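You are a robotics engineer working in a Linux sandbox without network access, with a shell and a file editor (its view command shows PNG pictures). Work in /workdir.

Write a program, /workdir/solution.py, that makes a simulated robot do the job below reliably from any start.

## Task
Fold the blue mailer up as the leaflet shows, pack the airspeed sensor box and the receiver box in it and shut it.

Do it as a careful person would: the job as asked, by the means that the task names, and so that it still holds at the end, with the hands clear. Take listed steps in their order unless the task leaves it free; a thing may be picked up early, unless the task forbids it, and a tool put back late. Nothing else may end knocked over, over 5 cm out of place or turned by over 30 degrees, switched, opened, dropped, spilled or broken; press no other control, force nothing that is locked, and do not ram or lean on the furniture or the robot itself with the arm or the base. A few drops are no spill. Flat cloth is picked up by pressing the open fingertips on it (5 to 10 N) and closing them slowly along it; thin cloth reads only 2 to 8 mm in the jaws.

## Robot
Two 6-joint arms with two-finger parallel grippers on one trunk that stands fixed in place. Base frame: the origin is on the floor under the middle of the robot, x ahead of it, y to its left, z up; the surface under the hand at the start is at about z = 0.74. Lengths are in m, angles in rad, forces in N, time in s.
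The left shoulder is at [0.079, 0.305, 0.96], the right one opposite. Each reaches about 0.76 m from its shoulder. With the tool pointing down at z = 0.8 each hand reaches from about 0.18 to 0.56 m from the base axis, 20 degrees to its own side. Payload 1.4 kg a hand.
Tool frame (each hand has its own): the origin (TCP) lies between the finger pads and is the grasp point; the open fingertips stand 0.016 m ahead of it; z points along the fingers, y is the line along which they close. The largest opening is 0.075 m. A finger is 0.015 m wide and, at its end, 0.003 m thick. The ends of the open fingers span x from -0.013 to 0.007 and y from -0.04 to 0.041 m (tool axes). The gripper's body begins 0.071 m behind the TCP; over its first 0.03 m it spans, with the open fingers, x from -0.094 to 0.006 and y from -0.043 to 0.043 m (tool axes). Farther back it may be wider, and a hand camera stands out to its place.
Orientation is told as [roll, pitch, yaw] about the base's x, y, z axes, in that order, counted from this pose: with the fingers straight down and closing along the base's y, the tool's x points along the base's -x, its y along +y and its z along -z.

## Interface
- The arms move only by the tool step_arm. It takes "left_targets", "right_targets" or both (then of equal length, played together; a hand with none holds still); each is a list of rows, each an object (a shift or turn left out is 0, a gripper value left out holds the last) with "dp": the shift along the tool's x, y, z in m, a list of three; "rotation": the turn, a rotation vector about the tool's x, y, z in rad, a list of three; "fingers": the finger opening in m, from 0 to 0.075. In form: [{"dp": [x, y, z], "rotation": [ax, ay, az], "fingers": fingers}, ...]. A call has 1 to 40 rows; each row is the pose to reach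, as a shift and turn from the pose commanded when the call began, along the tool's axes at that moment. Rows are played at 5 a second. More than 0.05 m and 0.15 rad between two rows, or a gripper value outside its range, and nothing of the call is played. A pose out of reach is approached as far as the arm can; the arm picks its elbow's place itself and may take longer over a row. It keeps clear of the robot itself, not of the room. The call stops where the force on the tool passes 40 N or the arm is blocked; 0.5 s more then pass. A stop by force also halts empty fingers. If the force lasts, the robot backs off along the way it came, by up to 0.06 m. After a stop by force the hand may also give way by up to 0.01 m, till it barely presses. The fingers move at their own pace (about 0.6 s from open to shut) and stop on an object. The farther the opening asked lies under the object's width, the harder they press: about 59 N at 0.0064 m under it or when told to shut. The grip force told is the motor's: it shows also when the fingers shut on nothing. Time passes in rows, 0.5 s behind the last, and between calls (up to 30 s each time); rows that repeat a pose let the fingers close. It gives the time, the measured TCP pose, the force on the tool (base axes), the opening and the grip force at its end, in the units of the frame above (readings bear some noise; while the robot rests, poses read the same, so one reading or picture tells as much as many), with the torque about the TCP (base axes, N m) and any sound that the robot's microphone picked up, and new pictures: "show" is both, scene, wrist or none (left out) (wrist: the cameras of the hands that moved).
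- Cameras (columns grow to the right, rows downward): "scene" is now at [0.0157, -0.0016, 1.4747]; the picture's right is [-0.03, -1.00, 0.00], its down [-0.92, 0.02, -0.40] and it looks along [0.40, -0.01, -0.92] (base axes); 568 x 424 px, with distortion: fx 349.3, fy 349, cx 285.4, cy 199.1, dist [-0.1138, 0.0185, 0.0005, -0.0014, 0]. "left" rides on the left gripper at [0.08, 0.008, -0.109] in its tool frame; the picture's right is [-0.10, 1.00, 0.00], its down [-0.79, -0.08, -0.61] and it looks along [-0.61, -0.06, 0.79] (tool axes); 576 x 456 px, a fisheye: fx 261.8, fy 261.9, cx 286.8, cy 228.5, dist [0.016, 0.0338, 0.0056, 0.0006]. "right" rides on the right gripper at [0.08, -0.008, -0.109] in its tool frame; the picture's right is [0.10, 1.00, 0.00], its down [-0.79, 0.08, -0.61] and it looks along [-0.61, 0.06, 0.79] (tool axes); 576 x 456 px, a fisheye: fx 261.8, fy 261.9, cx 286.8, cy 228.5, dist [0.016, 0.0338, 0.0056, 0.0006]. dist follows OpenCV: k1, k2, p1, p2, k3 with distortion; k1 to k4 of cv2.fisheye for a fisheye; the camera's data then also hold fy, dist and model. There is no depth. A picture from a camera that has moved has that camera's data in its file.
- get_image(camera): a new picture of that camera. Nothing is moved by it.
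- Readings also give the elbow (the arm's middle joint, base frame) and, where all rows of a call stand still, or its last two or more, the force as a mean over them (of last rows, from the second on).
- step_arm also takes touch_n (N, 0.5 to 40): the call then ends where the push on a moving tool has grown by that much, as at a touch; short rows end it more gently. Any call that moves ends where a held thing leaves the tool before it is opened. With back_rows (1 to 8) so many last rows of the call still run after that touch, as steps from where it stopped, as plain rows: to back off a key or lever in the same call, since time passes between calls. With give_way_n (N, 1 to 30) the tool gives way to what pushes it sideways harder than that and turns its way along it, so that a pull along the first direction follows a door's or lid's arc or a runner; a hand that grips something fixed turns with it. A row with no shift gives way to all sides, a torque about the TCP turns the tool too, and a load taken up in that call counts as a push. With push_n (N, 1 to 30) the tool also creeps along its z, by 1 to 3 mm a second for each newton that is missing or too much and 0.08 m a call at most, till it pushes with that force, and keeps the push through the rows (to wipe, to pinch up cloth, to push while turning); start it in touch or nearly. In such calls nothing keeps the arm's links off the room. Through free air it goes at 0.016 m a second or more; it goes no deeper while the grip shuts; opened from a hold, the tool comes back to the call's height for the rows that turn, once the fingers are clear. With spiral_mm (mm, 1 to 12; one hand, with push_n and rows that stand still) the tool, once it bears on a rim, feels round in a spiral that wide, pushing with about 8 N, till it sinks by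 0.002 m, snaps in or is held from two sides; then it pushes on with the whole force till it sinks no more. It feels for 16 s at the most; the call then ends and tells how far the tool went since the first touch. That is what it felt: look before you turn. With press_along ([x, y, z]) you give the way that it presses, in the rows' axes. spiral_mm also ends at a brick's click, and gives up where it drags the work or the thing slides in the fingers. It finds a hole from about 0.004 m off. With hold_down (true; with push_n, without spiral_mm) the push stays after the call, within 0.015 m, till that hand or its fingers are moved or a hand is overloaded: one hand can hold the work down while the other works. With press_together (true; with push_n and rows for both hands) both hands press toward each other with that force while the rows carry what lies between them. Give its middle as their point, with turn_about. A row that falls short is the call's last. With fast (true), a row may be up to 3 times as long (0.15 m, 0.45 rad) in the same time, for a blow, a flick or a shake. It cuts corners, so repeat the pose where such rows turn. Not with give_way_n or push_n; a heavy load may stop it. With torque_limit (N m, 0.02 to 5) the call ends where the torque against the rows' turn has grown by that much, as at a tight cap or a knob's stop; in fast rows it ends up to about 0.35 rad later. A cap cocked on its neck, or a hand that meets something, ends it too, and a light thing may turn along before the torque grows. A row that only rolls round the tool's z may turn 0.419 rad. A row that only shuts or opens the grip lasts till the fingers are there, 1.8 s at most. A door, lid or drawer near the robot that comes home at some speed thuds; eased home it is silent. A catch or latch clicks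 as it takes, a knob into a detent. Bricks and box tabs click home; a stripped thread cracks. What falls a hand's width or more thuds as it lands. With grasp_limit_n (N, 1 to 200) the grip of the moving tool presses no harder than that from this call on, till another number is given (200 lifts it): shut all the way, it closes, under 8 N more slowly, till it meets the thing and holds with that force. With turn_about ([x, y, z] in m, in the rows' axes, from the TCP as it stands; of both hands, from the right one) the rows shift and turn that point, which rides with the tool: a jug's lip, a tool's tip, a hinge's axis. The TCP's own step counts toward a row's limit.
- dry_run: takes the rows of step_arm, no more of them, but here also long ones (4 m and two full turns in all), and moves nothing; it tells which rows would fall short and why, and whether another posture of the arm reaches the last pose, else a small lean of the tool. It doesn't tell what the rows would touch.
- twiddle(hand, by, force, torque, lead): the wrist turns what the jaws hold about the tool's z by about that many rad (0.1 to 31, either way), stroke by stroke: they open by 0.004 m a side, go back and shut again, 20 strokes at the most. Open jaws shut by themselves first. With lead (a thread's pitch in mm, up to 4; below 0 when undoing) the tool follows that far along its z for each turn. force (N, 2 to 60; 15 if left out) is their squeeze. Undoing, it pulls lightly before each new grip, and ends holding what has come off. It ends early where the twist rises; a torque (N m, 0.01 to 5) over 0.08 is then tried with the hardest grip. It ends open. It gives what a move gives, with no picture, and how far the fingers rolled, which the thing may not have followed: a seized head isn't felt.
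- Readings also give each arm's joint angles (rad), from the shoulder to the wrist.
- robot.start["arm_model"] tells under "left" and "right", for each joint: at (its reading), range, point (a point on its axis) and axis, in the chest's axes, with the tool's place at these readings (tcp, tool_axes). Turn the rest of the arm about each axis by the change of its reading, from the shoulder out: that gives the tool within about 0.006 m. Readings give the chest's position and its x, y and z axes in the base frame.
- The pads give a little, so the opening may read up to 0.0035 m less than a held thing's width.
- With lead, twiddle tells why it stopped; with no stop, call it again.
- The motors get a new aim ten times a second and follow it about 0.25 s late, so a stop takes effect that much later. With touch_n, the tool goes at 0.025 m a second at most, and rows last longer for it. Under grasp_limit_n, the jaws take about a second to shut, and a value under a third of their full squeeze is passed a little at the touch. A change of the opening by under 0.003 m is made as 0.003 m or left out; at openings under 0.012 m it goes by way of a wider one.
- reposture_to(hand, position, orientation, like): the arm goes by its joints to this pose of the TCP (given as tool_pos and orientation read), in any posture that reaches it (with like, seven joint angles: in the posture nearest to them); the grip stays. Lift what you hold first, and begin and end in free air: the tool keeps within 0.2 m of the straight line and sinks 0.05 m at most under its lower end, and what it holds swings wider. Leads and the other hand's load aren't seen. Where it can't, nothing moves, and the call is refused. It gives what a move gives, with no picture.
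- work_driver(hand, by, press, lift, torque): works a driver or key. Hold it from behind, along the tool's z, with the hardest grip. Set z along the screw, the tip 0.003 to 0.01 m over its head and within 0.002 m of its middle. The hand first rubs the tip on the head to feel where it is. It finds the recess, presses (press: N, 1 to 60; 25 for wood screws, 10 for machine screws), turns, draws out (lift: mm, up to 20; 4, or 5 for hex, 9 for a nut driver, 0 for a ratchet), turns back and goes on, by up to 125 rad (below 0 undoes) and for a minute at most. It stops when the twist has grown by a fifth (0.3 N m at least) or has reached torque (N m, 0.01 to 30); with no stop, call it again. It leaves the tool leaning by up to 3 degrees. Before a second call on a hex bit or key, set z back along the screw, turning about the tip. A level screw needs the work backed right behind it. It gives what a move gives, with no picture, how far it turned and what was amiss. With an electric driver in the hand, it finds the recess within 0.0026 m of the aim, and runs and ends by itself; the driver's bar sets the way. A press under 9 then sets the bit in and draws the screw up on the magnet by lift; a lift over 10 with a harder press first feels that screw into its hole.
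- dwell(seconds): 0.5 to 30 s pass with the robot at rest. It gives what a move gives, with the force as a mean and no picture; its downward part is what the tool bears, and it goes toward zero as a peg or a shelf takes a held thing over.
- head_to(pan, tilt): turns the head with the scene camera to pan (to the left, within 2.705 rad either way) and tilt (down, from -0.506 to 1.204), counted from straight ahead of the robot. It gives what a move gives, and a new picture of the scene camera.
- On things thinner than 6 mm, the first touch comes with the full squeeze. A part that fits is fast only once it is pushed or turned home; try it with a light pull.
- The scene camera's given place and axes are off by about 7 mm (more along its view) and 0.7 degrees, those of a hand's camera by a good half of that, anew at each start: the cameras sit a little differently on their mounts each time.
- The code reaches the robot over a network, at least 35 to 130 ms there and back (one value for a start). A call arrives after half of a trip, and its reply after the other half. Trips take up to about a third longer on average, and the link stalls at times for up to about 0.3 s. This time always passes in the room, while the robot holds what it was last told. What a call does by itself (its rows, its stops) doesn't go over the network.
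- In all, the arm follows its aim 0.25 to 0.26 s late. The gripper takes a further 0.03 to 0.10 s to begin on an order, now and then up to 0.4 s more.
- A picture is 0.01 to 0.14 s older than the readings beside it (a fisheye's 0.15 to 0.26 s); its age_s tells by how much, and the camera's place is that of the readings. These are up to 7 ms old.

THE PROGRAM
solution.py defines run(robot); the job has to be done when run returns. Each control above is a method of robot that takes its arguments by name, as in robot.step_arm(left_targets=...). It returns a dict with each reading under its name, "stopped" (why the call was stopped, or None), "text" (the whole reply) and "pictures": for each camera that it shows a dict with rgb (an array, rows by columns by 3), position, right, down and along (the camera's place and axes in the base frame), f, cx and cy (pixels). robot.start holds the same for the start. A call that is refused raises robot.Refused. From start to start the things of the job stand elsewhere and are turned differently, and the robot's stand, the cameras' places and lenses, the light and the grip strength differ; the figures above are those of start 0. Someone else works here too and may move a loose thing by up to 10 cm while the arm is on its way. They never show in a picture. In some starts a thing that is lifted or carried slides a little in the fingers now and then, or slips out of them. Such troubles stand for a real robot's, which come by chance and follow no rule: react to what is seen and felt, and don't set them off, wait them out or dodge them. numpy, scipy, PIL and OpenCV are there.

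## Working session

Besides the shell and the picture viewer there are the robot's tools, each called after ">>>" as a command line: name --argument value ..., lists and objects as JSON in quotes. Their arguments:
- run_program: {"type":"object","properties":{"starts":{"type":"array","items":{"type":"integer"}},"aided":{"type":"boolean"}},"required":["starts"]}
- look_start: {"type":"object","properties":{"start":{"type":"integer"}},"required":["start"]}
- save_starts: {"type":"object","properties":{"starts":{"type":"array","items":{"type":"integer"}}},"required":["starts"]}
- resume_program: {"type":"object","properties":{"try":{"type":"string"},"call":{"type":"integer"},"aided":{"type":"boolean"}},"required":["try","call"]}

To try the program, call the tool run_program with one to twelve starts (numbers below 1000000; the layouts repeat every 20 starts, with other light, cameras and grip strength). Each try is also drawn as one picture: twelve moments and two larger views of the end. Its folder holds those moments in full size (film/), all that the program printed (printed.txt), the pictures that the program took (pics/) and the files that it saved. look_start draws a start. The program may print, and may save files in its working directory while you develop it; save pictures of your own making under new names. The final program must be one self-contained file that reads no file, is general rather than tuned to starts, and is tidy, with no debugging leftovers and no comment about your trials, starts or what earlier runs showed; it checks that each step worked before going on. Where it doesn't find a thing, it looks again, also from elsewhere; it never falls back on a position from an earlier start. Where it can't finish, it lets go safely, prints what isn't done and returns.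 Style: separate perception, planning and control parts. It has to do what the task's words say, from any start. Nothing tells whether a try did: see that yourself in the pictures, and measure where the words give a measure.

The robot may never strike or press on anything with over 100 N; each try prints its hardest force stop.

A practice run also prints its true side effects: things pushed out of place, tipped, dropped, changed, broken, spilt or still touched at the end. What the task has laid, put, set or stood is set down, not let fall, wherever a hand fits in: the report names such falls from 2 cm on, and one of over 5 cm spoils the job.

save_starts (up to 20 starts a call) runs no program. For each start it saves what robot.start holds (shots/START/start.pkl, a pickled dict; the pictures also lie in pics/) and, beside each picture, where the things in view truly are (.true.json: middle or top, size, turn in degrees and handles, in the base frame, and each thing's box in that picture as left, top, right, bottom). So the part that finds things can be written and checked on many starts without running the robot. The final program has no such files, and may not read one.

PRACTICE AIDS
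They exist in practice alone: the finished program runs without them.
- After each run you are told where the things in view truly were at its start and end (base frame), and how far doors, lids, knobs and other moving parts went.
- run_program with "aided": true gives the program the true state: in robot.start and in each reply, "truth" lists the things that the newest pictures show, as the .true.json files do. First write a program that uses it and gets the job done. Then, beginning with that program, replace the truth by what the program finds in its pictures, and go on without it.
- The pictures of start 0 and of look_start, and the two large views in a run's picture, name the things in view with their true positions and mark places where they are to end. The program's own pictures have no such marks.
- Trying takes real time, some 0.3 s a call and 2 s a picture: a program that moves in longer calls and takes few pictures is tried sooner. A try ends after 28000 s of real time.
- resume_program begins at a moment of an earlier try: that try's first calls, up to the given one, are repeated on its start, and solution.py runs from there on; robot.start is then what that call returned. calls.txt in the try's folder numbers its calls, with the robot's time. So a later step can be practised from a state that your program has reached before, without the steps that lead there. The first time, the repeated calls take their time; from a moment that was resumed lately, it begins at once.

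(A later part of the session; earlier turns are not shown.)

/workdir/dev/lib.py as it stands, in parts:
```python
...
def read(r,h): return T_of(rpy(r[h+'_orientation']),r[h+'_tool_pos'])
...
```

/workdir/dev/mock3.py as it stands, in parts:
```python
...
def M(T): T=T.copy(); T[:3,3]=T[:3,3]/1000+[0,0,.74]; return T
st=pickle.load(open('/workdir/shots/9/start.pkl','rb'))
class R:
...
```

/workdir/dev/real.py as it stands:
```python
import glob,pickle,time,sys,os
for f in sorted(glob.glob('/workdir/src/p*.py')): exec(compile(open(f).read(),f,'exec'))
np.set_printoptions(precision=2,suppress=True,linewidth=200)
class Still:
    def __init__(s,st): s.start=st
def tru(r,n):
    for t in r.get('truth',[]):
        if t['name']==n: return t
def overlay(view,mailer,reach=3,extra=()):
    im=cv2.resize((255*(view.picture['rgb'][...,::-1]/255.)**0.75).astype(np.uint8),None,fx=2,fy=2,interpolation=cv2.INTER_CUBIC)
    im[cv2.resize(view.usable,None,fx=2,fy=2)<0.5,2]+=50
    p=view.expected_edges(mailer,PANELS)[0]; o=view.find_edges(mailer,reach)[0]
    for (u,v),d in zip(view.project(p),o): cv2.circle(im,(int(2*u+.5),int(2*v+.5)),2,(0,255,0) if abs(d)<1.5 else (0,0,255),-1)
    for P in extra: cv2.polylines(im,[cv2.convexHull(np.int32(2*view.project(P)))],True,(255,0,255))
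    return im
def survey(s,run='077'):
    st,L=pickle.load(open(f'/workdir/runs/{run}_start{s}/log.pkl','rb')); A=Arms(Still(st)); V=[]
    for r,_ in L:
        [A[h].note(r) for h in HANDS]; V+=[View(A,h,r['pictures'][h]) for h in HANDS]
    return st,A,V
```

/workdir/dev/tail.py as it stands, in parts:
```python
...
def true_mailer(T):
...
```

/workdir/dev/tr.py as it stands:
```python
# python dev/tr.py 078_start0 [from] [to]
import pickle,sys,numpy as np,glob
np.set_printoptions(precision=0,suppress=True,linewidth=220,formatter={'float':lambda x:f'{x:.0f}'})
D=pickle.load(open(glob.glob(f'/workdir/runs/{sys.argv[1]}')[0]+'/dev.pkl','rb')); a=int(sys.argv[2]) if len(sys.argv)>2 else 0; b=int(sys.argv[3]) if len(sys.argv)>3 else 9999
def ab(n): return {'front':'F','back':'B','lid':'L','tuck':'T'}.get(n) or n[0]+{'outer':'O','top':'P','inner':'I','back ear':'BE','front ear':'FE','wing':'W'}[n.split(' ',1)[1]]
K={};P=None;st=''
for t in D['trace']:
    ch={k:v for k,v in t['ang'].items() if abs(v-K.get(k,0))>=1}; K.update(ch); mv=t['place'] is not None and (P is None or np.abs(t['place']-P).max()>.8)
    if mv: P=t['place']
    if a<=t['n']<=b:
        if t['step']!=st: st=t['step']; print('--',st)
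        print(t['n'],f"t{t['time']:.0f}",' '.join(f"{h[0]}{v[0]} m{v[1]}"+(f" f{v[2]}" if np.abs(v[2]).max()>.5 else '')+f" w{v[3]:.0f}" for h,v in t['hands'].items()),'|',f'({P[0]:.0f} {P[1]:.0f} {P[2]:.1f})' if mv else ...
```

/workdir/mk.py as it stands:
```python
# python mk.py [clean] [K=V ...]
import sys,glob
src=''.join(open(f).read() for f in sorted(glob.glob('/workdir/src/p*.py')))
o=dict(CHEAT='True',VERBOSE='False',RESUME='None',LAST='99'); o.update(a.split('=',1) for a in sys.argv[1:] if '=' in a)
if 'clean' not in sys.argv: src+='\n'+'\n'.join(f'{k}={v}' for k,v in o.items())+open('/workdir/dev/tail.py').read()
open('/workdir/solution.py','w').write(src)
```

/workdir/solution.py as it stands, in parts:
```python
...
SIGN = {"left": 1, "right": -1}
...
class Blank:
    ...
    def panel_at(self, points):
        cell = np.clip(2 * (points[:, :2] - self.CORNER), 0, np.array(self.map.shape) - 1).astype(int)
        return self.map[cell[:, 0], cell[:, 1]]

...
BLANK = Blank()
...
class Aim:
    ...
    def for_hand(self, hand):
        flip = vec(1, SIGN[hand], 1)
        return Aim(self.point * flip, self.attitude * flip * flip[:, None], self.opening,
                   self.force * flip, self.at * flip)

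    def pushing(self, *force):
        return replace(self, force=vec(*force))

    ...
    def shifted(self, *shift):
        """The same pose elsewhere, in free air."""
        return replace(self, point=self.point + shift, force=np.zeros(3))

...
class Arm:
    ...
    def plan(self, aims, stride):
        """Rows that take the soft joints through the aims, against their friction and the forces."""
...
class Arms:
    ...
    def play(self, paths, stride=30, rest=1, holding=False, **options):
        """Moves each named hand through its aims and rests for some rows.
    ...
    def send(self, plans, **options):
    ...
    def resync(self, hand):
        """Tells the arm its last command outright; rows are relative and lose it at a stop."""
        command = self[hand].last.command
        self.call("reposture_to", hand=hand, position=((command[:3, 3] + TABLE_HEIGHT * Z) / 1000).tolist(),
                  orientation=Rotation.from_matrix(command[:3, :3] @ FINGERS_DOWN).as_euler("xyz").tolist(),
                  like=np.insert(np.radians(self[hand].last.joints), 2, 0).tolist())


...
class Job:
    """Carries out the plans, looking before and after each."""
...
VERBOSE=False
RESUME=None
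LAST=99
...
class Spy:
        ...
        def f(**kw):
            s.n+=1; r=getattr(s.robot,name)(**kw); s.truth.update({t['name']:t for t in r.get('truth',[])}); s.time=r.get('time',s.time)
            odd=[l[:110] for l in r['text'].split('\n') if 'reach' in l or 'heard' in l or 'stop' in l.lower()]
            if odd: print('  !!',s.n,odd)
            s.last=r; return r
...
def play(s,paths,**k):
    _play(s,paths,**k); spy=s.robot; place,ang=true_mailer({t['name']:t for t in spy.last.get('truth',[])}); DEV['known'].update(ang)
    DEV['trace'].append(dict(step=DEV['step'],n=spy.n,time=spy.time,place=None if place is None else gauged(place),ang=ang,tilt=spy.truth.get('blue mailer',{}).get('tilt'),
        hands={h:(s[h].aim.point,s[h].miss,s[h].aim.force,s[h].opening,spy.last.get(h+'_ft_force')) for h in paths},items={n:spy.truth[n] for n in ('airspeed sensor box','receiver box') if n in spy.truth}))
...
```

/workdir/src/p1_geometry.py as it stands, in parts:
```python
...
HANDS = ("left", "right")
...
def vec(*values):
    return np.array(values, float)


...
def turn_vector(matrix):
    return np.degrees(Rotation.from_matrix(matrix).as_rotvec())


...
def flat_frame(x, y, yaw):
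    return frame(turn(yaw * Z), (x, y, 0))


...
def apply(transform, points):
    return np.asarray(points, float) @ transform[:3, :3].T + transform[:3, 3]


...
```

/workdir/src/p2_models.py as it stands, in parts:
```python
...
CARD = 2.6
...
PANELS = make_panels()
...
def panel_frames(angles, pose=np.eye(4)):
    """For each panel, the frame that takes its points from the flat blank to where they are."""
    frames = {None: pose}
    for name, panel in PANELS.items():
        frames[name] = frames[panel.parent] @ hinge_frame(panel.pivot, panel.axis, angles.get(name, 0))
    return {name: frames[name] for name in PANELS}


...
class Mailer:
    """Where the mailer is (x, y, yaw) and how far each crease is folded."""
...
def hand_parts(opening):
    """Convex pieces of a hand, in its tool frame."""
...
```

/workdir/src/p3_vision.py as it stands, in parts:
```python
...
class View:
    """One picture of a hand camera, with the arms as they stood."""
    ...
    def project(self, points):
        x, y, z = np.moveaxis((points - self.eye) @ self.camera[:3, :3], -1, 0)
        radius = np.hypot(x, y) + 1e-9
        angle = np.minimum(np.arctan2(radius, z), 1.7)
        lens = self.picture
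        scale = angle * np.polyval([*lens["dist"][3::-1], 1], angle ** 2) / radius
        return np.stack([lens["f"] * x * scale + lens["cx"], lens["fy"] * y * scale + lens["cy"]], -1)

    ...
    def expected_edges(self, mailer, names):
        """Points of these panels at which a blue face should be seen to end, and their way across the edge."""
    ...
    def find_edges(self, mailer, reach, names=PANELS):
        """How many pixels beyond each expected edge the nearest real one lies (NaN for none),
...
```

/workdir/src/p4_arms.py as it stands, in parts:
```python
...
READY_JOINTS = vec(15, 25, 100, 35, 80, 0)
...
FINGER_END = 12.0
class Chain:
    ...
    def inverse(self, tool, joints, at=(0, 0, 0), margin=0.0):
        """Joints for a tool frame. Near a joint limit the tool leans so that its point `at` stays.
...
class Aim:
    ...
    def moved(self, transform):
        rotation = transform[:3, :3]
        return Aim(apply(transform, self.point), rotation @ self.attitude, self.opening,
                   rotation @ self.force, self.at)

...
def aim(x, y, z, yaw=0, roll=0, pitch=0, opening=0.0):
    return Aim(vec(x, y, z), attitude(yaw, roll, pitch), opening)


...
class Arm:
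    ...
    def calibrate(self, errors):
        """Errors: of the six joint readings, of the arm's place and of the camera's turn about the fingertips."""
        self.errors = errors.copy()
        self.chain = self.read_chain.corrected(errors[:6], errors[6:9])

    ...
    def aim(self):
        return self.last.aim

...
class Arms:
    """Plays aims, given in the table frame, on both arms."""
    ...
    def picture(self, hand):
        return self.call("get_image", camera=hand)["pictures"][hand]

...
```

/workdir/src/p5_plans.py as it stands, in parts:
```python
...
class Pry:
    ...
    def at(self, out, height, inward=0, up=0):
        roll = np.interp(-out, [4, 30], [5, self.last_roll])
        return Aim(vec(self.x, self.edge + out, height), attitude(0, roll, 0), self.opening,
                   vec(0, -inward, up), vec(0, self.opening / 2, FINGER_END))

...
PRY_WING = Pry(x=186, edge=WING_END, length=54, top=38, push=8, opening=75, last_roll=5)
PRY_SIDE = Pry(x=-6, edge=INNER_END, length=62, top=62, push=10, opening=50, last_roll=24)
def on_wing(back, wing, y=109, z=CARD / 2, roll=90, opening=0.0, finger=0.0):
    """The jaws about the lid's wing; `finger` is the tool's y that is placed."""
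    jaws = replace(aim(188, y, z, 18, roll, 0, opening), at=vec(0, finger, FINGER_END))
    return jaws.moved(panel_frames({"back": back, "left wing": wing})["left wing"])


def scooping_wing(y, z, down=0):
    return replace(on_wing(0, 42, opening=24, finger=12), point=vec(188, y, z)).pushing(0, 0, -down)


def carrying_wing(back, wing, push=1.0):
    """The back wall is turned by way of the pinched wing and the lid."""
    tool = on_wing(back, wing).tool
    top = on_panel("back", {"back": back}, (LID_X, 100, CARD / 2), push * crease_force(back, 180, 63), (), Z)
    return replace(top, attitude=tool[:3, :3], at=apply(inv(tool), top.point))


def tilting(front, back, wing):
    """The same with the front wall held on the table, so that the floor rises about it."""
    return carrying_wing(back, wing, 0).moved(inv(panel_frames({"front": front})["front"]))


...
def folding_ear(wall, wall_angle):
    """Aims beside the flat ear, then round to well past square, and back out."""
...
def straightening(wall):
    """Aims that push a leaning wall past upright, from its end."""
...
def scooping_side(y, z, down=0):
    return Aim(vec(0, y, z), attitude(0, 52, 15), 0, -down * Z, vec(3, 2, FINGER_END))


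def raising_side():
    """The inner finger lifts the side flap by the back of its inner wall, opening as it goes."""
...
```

```bash
cd /workdir && cat > tmp/t20.py <<'E'
import pickle,sys,numpy as np
for r in sys.argv[1:]:
    D=pickle.load(open(f'runs/{r}/dev.pkl','rb')); K={}
    for t in D['trace']:
        for n,v in t['items'].items():
            c=(*np.round(np.array(v['centre'])*1000),v['yaw'])
            if n not in K or np.abs(np.array(c)-K[n]).max()>2: print(r,t['n'],t['step'],n[:3],[int(x) for x in c]); K[n]=c
    print(D['cal'])
E
python tmp/t20.py 078_start0 078_start2 078_start12; python dev/tr.py 078_start12 28;  python dev/tr.py 078_start7 28; grep -n "^33\|^ *33" runs/078_start7/calls.txt | cut -c1-400
```

```text
078_start0 1 survey air [493, 107, 749, -1]
078_start0 1 survey rec [515, -366, 749, -86]
078_start0 35 arrange air [543, 132, 765, 0]
078_start0 36 arrange air [544, 132, 750, 0]
078_start0 89 raise_back_wall air [556, 114, 749, 0]
078_start0 90 raise_back_wall air [556, 100, 749, 0]
{'left': (array([-0.49073195, -0.0729027 , -0.2039627 , -2.64037964, -1.55131675,
       -1.84534591,  0.8782433 ,  1.09304947,  2.31709144, -0.00651408,
        0.00779131,  0.04998343]), array([ 0.80266389,  1.57693908,  0.21513923, -0.06339232,  0.02067327,
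        0.14725149])), 'right': (array([-0.06312326, -0.70633622,  0.65346568,  6.36606928,  0.66345265,
        0.85768269, -0.87832684, -1.09257688,  0.65519064, -0.21467093,
       -0.12789357, -0.32994866]), array([ 3.28535134, -1.72819407,  8.07446571,  0.03383207,  0.14264393,
        0.06552384]))}
078_start2 1 survey air [509, 387, 749, 153]
078_start2 1 survey rec [483, -153, 749, 66]
078_start2 45 arrange rec [486, -154, 749, 68]
078_start2 46 arrange rec [518, -155, 768, 1]
078_start2 47 arrange rec [518, -155, 749, 1]
078_start2 105 fold_front_wall rec [548, -144, 749, 11]
{'left': (array([ 0.0397643 , -0.39872978,  0.0596018 ,  0.33747759,  1.02435208,
        4.60695354, -0.11117223, -0.10169245,  1.071071  ,  0.01627739,
       -0.06506968,  0.20706972]), array([ 4.6848152 ,  1.19164143,  4.76794838, -0.07498391,  0.24526275,
       -0.03306617])), 'right': (array([-0.01490979, -0.26803994,  0.22131929,  0.89192607, -0.45290261,
        0.20977309,  0.1126767 ,  0.10221812,  0.66280518, -0.12741959,
       -0.0931271 , -0.10264932]), array([ 1.33342038, -2.02409205, -3.40371511,  0.09471008,  0.04805542,
        0.2211696 ]))}
078_start12 1 survey air [536, 44, 749, 97]
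078_start12 1 survey rec [479, -325, 749, -4]
078_start12 35 arrange air [580, 131, 766, 90]
078_start12 36 arrange air [580, 131, 750, 90]
{'left': (array([ 0.43482319, -0.73903805,  0.54043489,  2.06219038,  2.82045335,
       -0.92862851, -0.54742747,  1.37975302, -0.72955266,  0.02358538,
        0.32501239,  0.11825936]), array([ 1.93495596, -0.2995473 , -4.82341637,  0.03114038,  0.08387435,
       -0.06262428])), 'right': (array([ 0.16819928, -0.31736398,  0.30311441, -7.07774322,  0.06025739,
        1.50768605,  0.54824224, -1.37960594,  0.63690264,  0.42788329,
       -0.12520225, -0.32039599]), array([ 0.09392148,  3.64621604, -6.60778084, -0.12149152,  0.0442304 ,
       -0.15914765]))}
-- survey
28 t28 l[300 230 170] m[-1 0 -3] w75 r[300 -230 170] m[4 -2 1] w75 |   
-- arrange
31 t34 l[539 45 75] m[1 0 2] w75 | (316 -45 -37.3)  
33 t36 l[538 41 3] m[0 1 6] w67 |   
34 t39 l[538 41 3] m[0 -0 6] w48 |   
35 t41 l[584 127 27] m[-1 3 -2] w48 |   
36 t43 l[584 127 3] m[-1 3 5] f[0 0 -1] w47 |   
37 t44 l[584 127 3] m[-1 1 7] w68 |   
38 t46 l[584 127 103] m[5 1 6] w68 |   
39 t49 l[350 129 140] m[4 -1 3] w74 |   F=0 B=-1
40 t51 l[437 -43 53] m[2 -0 -0] w0 r[346 -163 53] m[-2 0 0] w0 |   B=-0
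41 t53 l[437 -43 3] m[-0 1 7] f[0 0 -6] w0 r[346 -163 3] m[-3 -1 5] f[0 0 -6] w0 |   
42 t57 l[309 95 73] m[11 -6 -67] w0 r[365 -44 73] m[-2 -2 -62] w0 | (276 13 -16.1)  
45 t58 l[387 58 53] m[-63 28 -48] w0 r[346 -86 53] m[14 22 -44] w0 |   
-- survey
28 t30 l[300 230 170] m[-1 -0 -1] w75 r[300 -230 170] m[1 -1 -1] w75 |   F=0
-- arrange
31 t36 l[507 133 53] m[0 2 1] w0 r[525 -16 53] m[0 -0 1] w0 |   B=-0
32 t38 l[507 133 3] m[-2 1 4] f[0 0 -6] w0 r[525 -16 3] m[-1 -2 6] f[0 0 -6] w0 |   
33 t40 l[327 63 73] m[15 -3 -64] w0 r[338 -87 73] m[10 2 -65] w0 | (303 3 3.8)  F=-1
36 t42 l[392 82 53] m[-45 -18 -49] w0 r[402 -68 53] m[-51 -16 -48] w0 | (302 2 3.4)  
33:33 40.5 s step_arm
```

View /workdir/runs/078_start2/film.png

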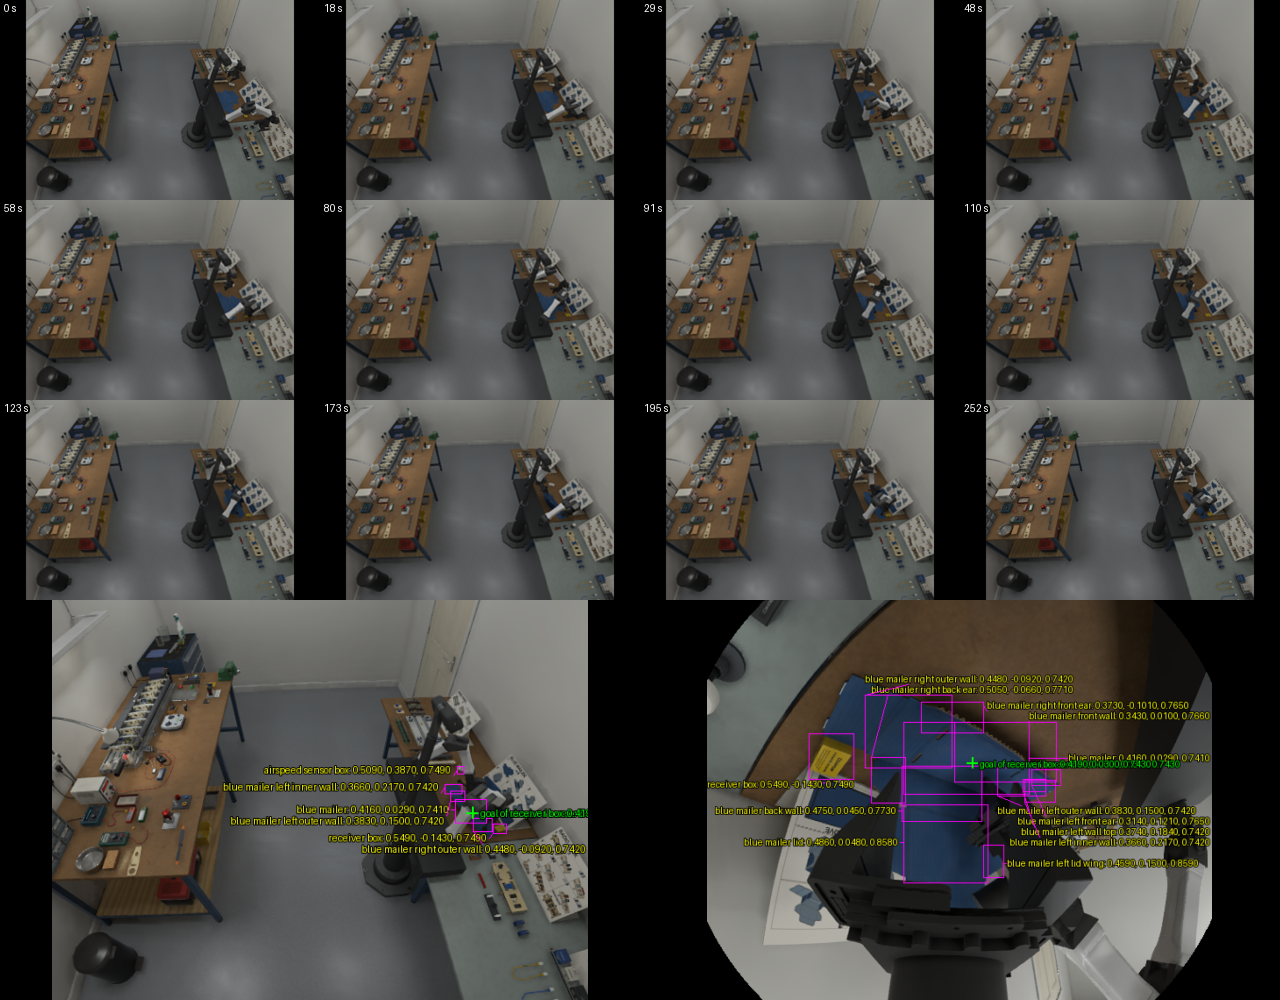

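```bash
cd /workdir && cat > tmp/t21.py <<'E'
exec(open('/workdir/dev/real.py').read())
def low(a,h=24):
    P=[]
    for part in hand_parts(a.opening):
        c=apply(a.tool,np.vstack([part[i]+t*(part[j]-part[i]) for i in range(8) for j in range(i) for t in np.linspace(0,1,9)])); P.append(c)
    z=[round(p[:,2].min()) for p in P]; P=np.vstack(P); L=P[P[:,2]<h]
    return z,(L.min(0)[:2].round(),L.max(0)[:2].round()) if len(L) else None
for n,a in dict(pry=PRY_WING.at(12,4),sc=scooping_wing(145,2),sc2=scooping_wing(121,2),a=on_wing(0,32,121,-1,84,24,12),b=on_wing(0,32,109,-1,88,24,12),c=on_wing(0,32),d=on_wing(10,28),
  ear=aim(70,175,40,12,62,5),e0=folding_ear('back',84)[0][0],e1=folding_ear('back',84)[0][4],e2=folding_ear('back',84)[0][-1],el=folding_ear('back',84)[1][1],f0=folding_ear('front',84)[0][0],f2=folding_ear('front',84)[0][-1],st=straightening('back')[0],ps=PRY_SIDE.at(12,2),ss=scooping_side(246,1),r0=raising_side()[0],r1=raising_side()[1]).items(): print(n,a.point.round(),*low(a))
E
python tmp/t21.py; grep -n "def wing\|def scoop\|def pinch" -A14 dev/seq.py dev/ops.py | cut -c1-230 | head -70
```

```text
pry [186. 148.   4.] [86, 117, 2, 27, 56, 72, 9, 34, 64, 80] (array([182.,  70.]), array([210., 155.]))
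sc [188. 145.   2.] [12, 42, -3, 7, 9, 9, 17, 29, 43, 44] (array([185., 124.]), array([308., 214.]))
sc2 [188. 121.   2.] [12, 42, -3, 7, 9, 9, 17, 29, 43, 44] (array([185., 100.]), array([308., 190.]))
a [188. 116.  20.] [29, 57, 16, 25, 27, 27, 37, 48, 62, 64] (array([185., 113.]), array([220., 129.]))
b [188. 106.  14.] [17, 44, 9, 17, 16, 16, 31, 42, 53, 55] (array([185., 102.]), array([308., 174.]))
c [188. 105.  16.] [6, 32, 11, 18, 15, 15, 13, 23, 34, 35] (array([185., 100.]), array([312., 199.]))
d [184. 106.  37.] [40, 64, 33, 43, 48, 51, 36, 48, 63, 71] None
ear [ 70. 175.  40.] [41, 64, 37, 46, 50, 52, 39, 51, 65, 72] None
e0 [ 73. 168.  37.] [37, 61, 34, 43, 47, 49, 36, 48, 62, 69] None
e1 [ 21. 109.  31.] [32, 55, 28, 37, 41, 43, 30, 42, 56, 64] None
e2 [33. 55. 20.] [20, 44, 16, 25, 30, 32, 18, 31, 45, 52] (array([-35.,  46.]), array([ 41., 174.]))
el [15. 84. 18.] [25, 50, 14, 25, 31, 35, 16, 30, 46, 54] (array([-3., 77.]), array([ 23., 108.]))
f0 [-73. 168.  37.] [37, 61, 33, 42, 46, 49, 35, 47, 61, 69] None
f2 [-33.  55.  20.] [21, 44, 17, 26, 30, 32, 19, 31, 45, 52] (array([-49.,  52.]), array([ 26., 157.]))
st [ 78. 157.  31.] [25, 47, 28, 35, 37, 38, 30, 41, 53, 59] None
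ps [ -6. 236.   2.] [83, 114, 0, 25, 54, 70, 4, 30, 60, 76] (array([-10., 182.]), array([ 20., 243.]))
ss [  0. 246.   1.] [18, 46, -1, 12, 21, 25, 1, 17, 34, 44] (array([-26., 242.]), array([ 33., 341.]))
r0 [  0. 190.  51.] [65, 93, 47, 59, 68, 73, 48, 64, 81, 91] None
r1 [ -3. 160.  77.] [82, 109, 73, 83, 89, 91, 75, 88, 103, 111] None
dev/ops.py:52:def wingw(h,th,om,psi=18,e=-3,push=1.0,lid=0):
dev/ops.py-53-    w=on(h,{'B':th,'L':lid,'W':om},'W',188,112+e,1.3,psi,90,f=0); p=on(h,{'B':th},'B',119.3,100,1.3,0,0,F=(0,0,push*crease(th,180)/0.063))
dev/ops.py-54-    return W(p.p,w.R,p.F,app(inv(w.T),p.p),0)
dev/ops.py-55-def shift(g,h,x0,y0,yaw=0):
dev/ops.py-56-    g.want=G9@T_of(Rz(yaw),[x0,y0,0.74]); D=inv(g.M)@g.want; w=g.w[h]
dev/ops.py-57-    g.do(**{h:[W(w.p,w.R,(0,0,-2),at=w.at),W(app(D,w.p)+[0.016,0,-0.002],D[:3,:3]@w.R,(1,0,0),at=w.at)]},ds=0.015,da=0.05,hold=2); g.sync()
dev/ops.py-58-def frontw(h,th,r,strut,roll,pitch,f,y=60,e=0,push=1.0,up=0):
dev/ops.py-59-    p=on(h,{'F':th},'F',-56.4-r,y,0,0,0,F=(strut,-strut/4,push*crease(th,180)/(r*MM)))
dev/ops.py-60-    return W(p.p+[e*MM,0,0],att(90,roll,pitch,h),p.F+[0,0,up],(0.004*min(pitch/10,1),(f/2)*(1 if h=='right' else -1),0.012),f)
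dev/ops.py-61-def touch(g,h,Q,F=8):
dev/ops.py-62-    g.do(**{h:[Q(12,30,0,0)]},hold=0); g.do(**{h:[Q(12,12,0,0),Q(9,4,0,0)]},hold=0)
dev/ops.py-63-    g.do(**{h:[Q(8,0,0,-2),Q(8,0,0,-2.5),Q(0,0,4,-2.5),Q(0,0,5,-2.5),Q(0,0,F,-4),Q(0,0,F,-4)]},hold=0)
dev/ops.py-64-    u=(Q(1,0,0,0).p-Q(0,0,0,0).p)*1e3; e=(app(g.true(h),g.w[h].at)-g.w[h].p)*1e3; return e@u,e[2]
dev/ops.py-65-def pry2(g,h,Q,L,top,F=12,step=8,upf=1.5,down=4):
dev/ops.py-66-    g.do(**{h:[Q(12,30,0,0)]},hold=0); g.do(**{h:[Q(12,12,0,0),Q(9,4,0,0)]},hold=0)
```

```bash
cd /workdir && cat > tmp/t17.py <<'E'
exec(open('/workdir/dev/real.py').read())
st=pickle.load(open('/workdir/shots/9/start.pkl','rb')); A=Arms(Still(st)); C=A['left'].chain; print(C.low,C.high)
for psi in (18,10,0,-8):
  def on_wing(back, wing, y=109, z=CARD / 2, roll=90, opening=0.0, finger=0.0):
    jaws = replace(aim(188, y, z, psi, roll, 0, opening), at=vec(0, finger, FINGER_END))
    return jaws.moved(panel_frames({"back": back, "left wing": wing})["left wing"])
  a1=dict(sc=scooping_wing(141,2),b=on_wing(0,32,109,-1,88,24,12),c=on_wing(0,32),d=on_wing(22,25),e=on_wing(45,20),f=on_wing(75,15))
  a2=dict(t0=tilting(0,75,15),t1=tilting(78,22,8),b1=carrying_wing(100,5),b2=carrying_wing(120,-3),b3=carrying_wing(143,-5))
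  for y0,x0 in ((-70,268),(0,290),(36,268)):
    o={};j=READY_JOINTS
    for aims,pose in ((a1,flat_frame(x0,y0,5)),(a2,flat_frame(410,y0,0))):
      for k,a in aims.items():
        g=a.moved(pose); j,m,l=C.inverse(g.tool,j,g.at,margin=6)
        if l>1: o[k]=(round(m),round(l),[int(i) for i in np.where((j<C.low+6.1)|(j>C.high-6.1))[0]])
    print(psi,y0,x0,o)
E
python tmp/t17.py
```

```text
[-148.  -88.    2.  -88.    2. -118.] [173. 118. 175.  88. 178. 118.]
18 -70 268 {}
18 0 290 {}
18 36 268 {}
10 -70 268 {}
10 0 290 {}
10 36 268 {'b2': (0, 1, [5]), 'b3': (0, 3, [5])}
0 -70 268 {'f': (0, 3, [3]), 'b1': (0, 1, [3])}
0 0 290 {'f': (0, 1, [3]), 'b1': (0, 1, [3, 4]), 'b2': (0, 6, [4]), 'b3': (0, 4, [4, 5])}
0 36 268 {'t1': (0, 4, [4]), 'b1': (0, 6, [4]), 'b2': (0, 8, [4, 5]), 'b3': (0, 9, [4, 5])}
-8 -70 268 {'f': (0, 11, [3]), 't0': (0, 2, [3]), 't1': (0, 5, [3]), 'b1': (0, 9, [3]), 'b2': (0, 6, [3, 4]), 'b3': (0, 3, [3, 4])}
-8 0 290 {'f': (0, 9, [3]), 't0': (0, 3, [3]), 't1': (0, 7, [3]), 'b1': (0, 9, [3, 4]), 'b2': (0, 12, [3, 4]), 'b3': (0, 11, [4, 5])}
-8 36 268 {'f': (0, 8, [3]), 't0': (0, 3, [3]), 't1': (0, 9, [3, 4]), 'b1': (0, 11, [3, 4]), 'b2': (0, 16, [3, 4]), 'b3': (0, 15, [4, 5])}
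```

```bash
cd /workdir && cat >> dev/real.py <<'E'
CHEAT=False;VERBOSE=False;RESUME=None;LAST=99
exec(open('/workdir/dev/tail.py').read().split('class Spy')[0])
def load(run):
    D=pickle.load(open(f'/workdir/runs/{run}/dev.pkl','rb')); A=Arms(Still(D['start']))
    for h in HANDS: A[h].calibrate(D['cal'][h][0]); A[h].mount=D['cal'][h][1]
    return D,A
def views_of(A,L):
    V=[]
    for s in L['shots']:
        for h,(r,j,o) in s['arms'].items(): A[h].reading,A[h].joints,A[h].opening=r,j,o
        V.append(View(A,s['hand'],{**s['pic'],'rgb':cv2.imdecode(s['pic']['rgb'],1)}))
    return V
def truth_of(D,L):
    p,a=true_mailer(L['truth'])
    if p is None: return None,a
    M=D['G']@flat_frame(*p); return Mailer(vec(M[0,3],M[1,3],turn_vector(M[:3,:3])[2]),{**L['known'],**a}),a
def wire(view,mailer,scale=1,edges=True):
    im=cv2.resize((255*(view.picture['rgb'][...,::-1]/255.)**0.7).astype(np.uint8),None,fx=scale,fy=scale,interpolation=cv2.INTER_CUBIC)
    im[cv2.resize(view.usable,im.shape[1::-1])<0.5,2]+=40
    if edges:
        p=view.expected_edges(mailer,PANELS)[0]; o=view.find_edges(mailer,3)[0]
        for (u,v),d in zip(view.project(p),o): cv2.circle(im,(int(scale*u+.5),int(scale*v+.5)),1,(0,255,0) if abs(d)<1.5 else (0,0,255),-1)
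    return im
def sheet(ims,cols=3,name='tmp/a.png'):
    ims=ims+[ims[0]*0]*(-len(ims)%cols); cv2.imwrite('/workdir/'+name,np.vstack([np.hstack(ims[i:i+cols]) for i in range(0,len(ims),cols)]))
E
cat > dev/show.py <<'E'
# python dev/show.py run n1,n2 [truth|result|none] [scale] [cols]
exec(open('/workdir/dev/real.py').read())
D,A=load(sys.argv[1]); ns=list(map(int,sys.argv[2].split(','))); mode=(sys.argv+['truth'])[3]; sc=float((sys.argv+['1','1'])[4]) if len(sys.argv)>4 else 1; ims=[]
for L in D['looks']:
    if L['n'] in ns:
        m=truth_of(D,L)[0] if mode=='truth' else Mailer(*L.get('result',L['prior']))
        for v in views_of(A,L): im=wire(v,m,sc,mode!='none'); cv2.putText(im,f"{L['n']} {v.arm.hand}",(5,20),0,.6,(0,255,255)); ims.append(im)
sheet(ims,int(sys.argv[5]) if len(sys.argv)>5 else min(3,len(ims)))
E
python dev/show.py 078_start0 96,106,108,119,121,133
```

```text
(no output)
```

View /workdir/tmp/a.png

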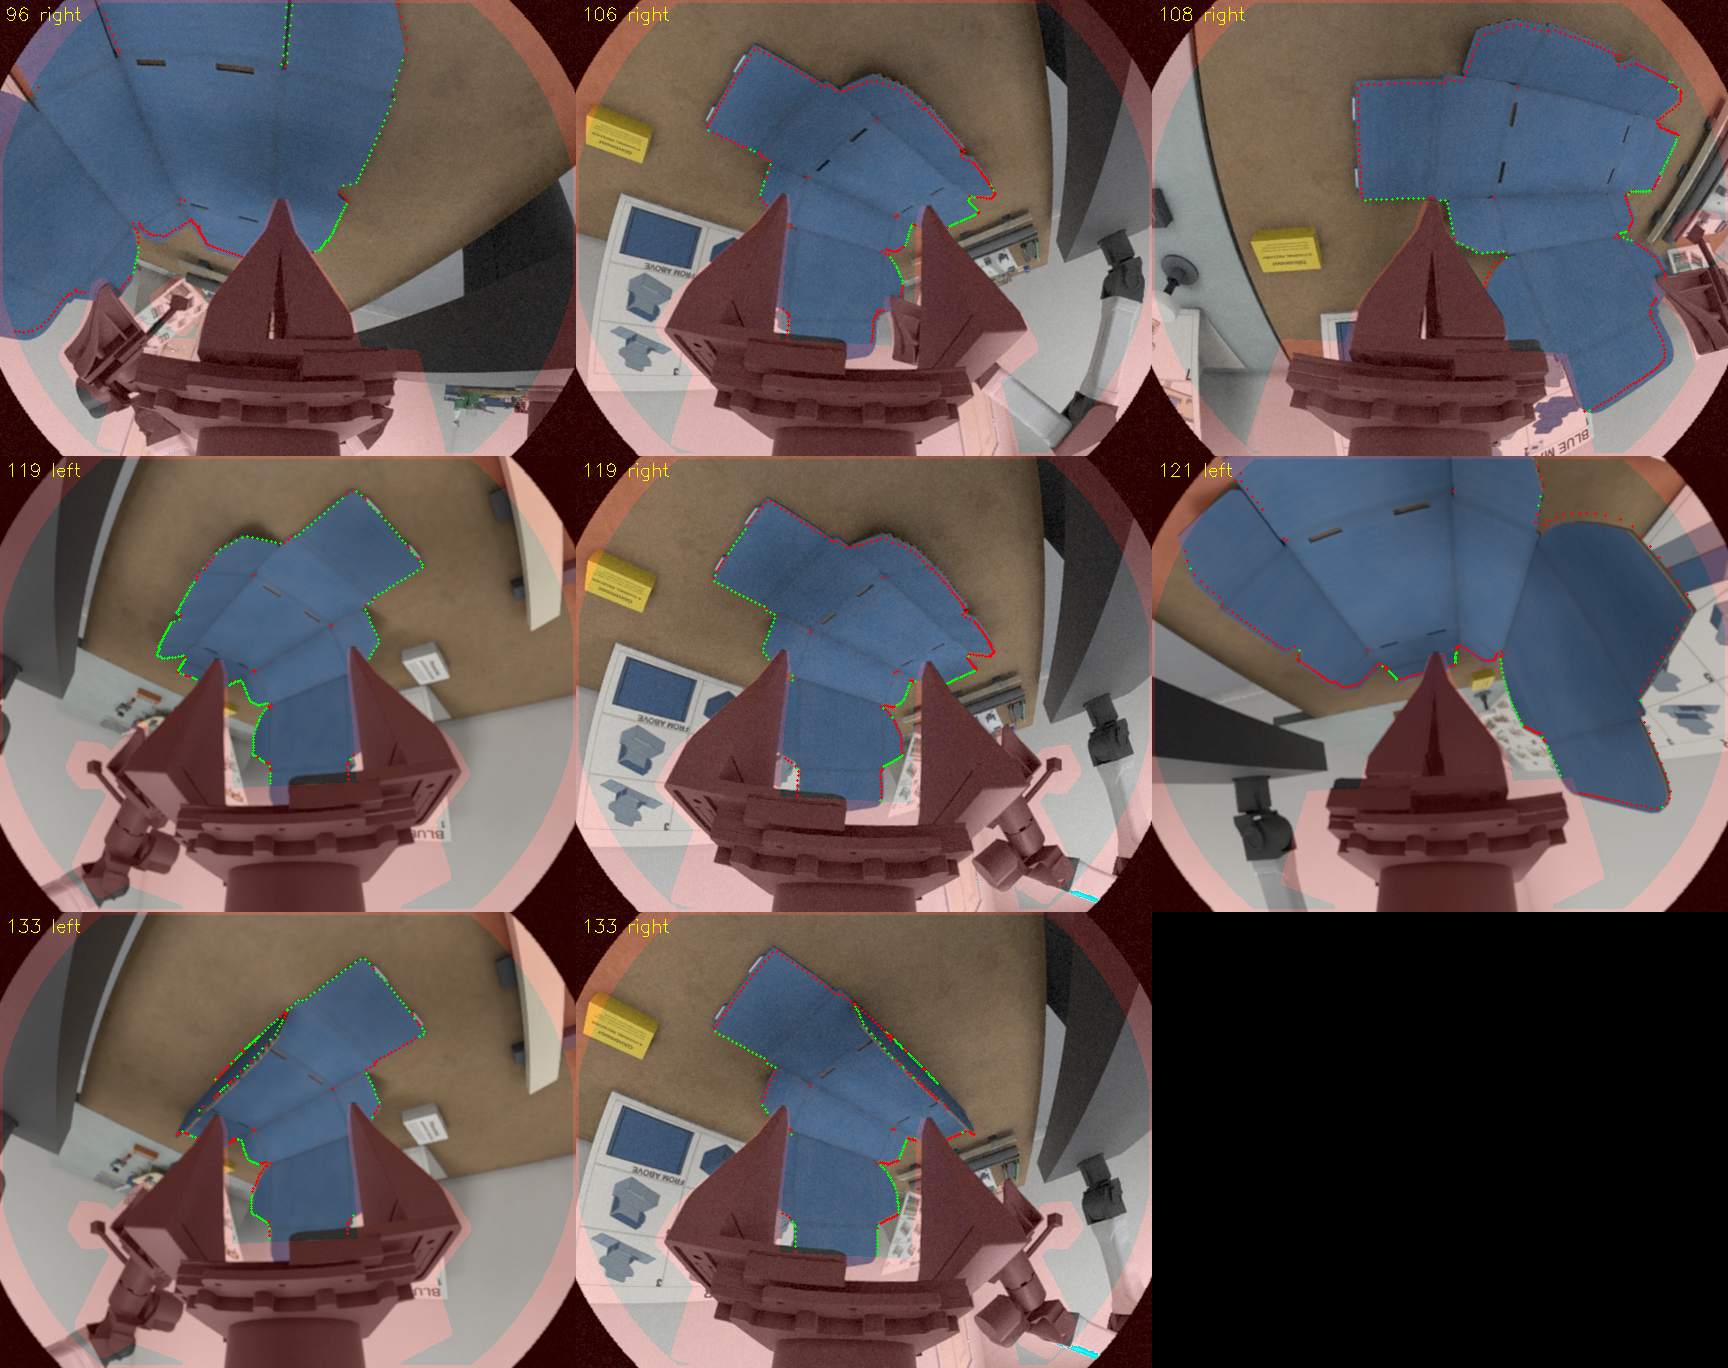

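```bash
cd /workdir && cat > tmp/exp1.py <<'E'

def touches(s):
    A=s.arms; out={h:[] for h in HANDS}; y0=float(np.clip(s.mailer.place[1],-60,60)); x0=max(s.mailer.place[0]+20,330)
    for att,F in (((0,0,0),3),((0,0,0),10),((0,12,12),3),((0,0,27),3),((90,-10,25),3),((90,-10,25),20),((0,50,10),3),((10,25,-10),3)):
        base={h:aim(x0,y0*SIGN[h]+85,0,*att) for h in HANDS}
        if att[0]==90: base={h:aim(x0,y0*SIGN[h]+115,0,*att) for h in HANDS}
        P=lambda f:{h:[a.for_hand(h) for a in f(base[h])] for h in HANDS}
        A.play(P(lambda a:[a.shifted(0,0,45)]),rest=0)
        A.play(P(lambda a:[a.shifted(0,0,14),a.shifted(0,0,6),a.shifted(0,0,5).pushing(0,0,-F)]),stride=12,rest=4)
        for h in HANDS:
            p=apply(A[h].tool,FINGER_END*Z); on=BLANK.panel_at(apply(inv(s.mailer.pose),[p]))[0]>=0
            out[h].append(p[2]-CARD*on)
        A.play(P(lambda a:[a.shifted(0,0,45)]),rest=0)
    A.play(P(lambda a:[a.shifted(0,20,85)]),rest=3); m0=[A[h].miss for h in HANDS]
    for h in HANDS: A.resync(h)
    for h,m in zip(HANDS,m0): print(h,np.array(out[h]),'mz',A[h].mount[2].round(1),m,A[h].miss)
    A.send({'left':A['left'].plan([aim(215,100,60,0,0,25)],30)}); print(A.robot.last['stopped'],[l for l in A.robot.last['text'].split('\n') if 'reach' in l][:1] if s.mailer.place[1]<-150 else '')
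Job.steps=lambda s:[(s.survey,),(touches.__get__(s),)]
E
python mk.py && cat tmp/exp1.py >> solution.py
```

```text
(no output)
```

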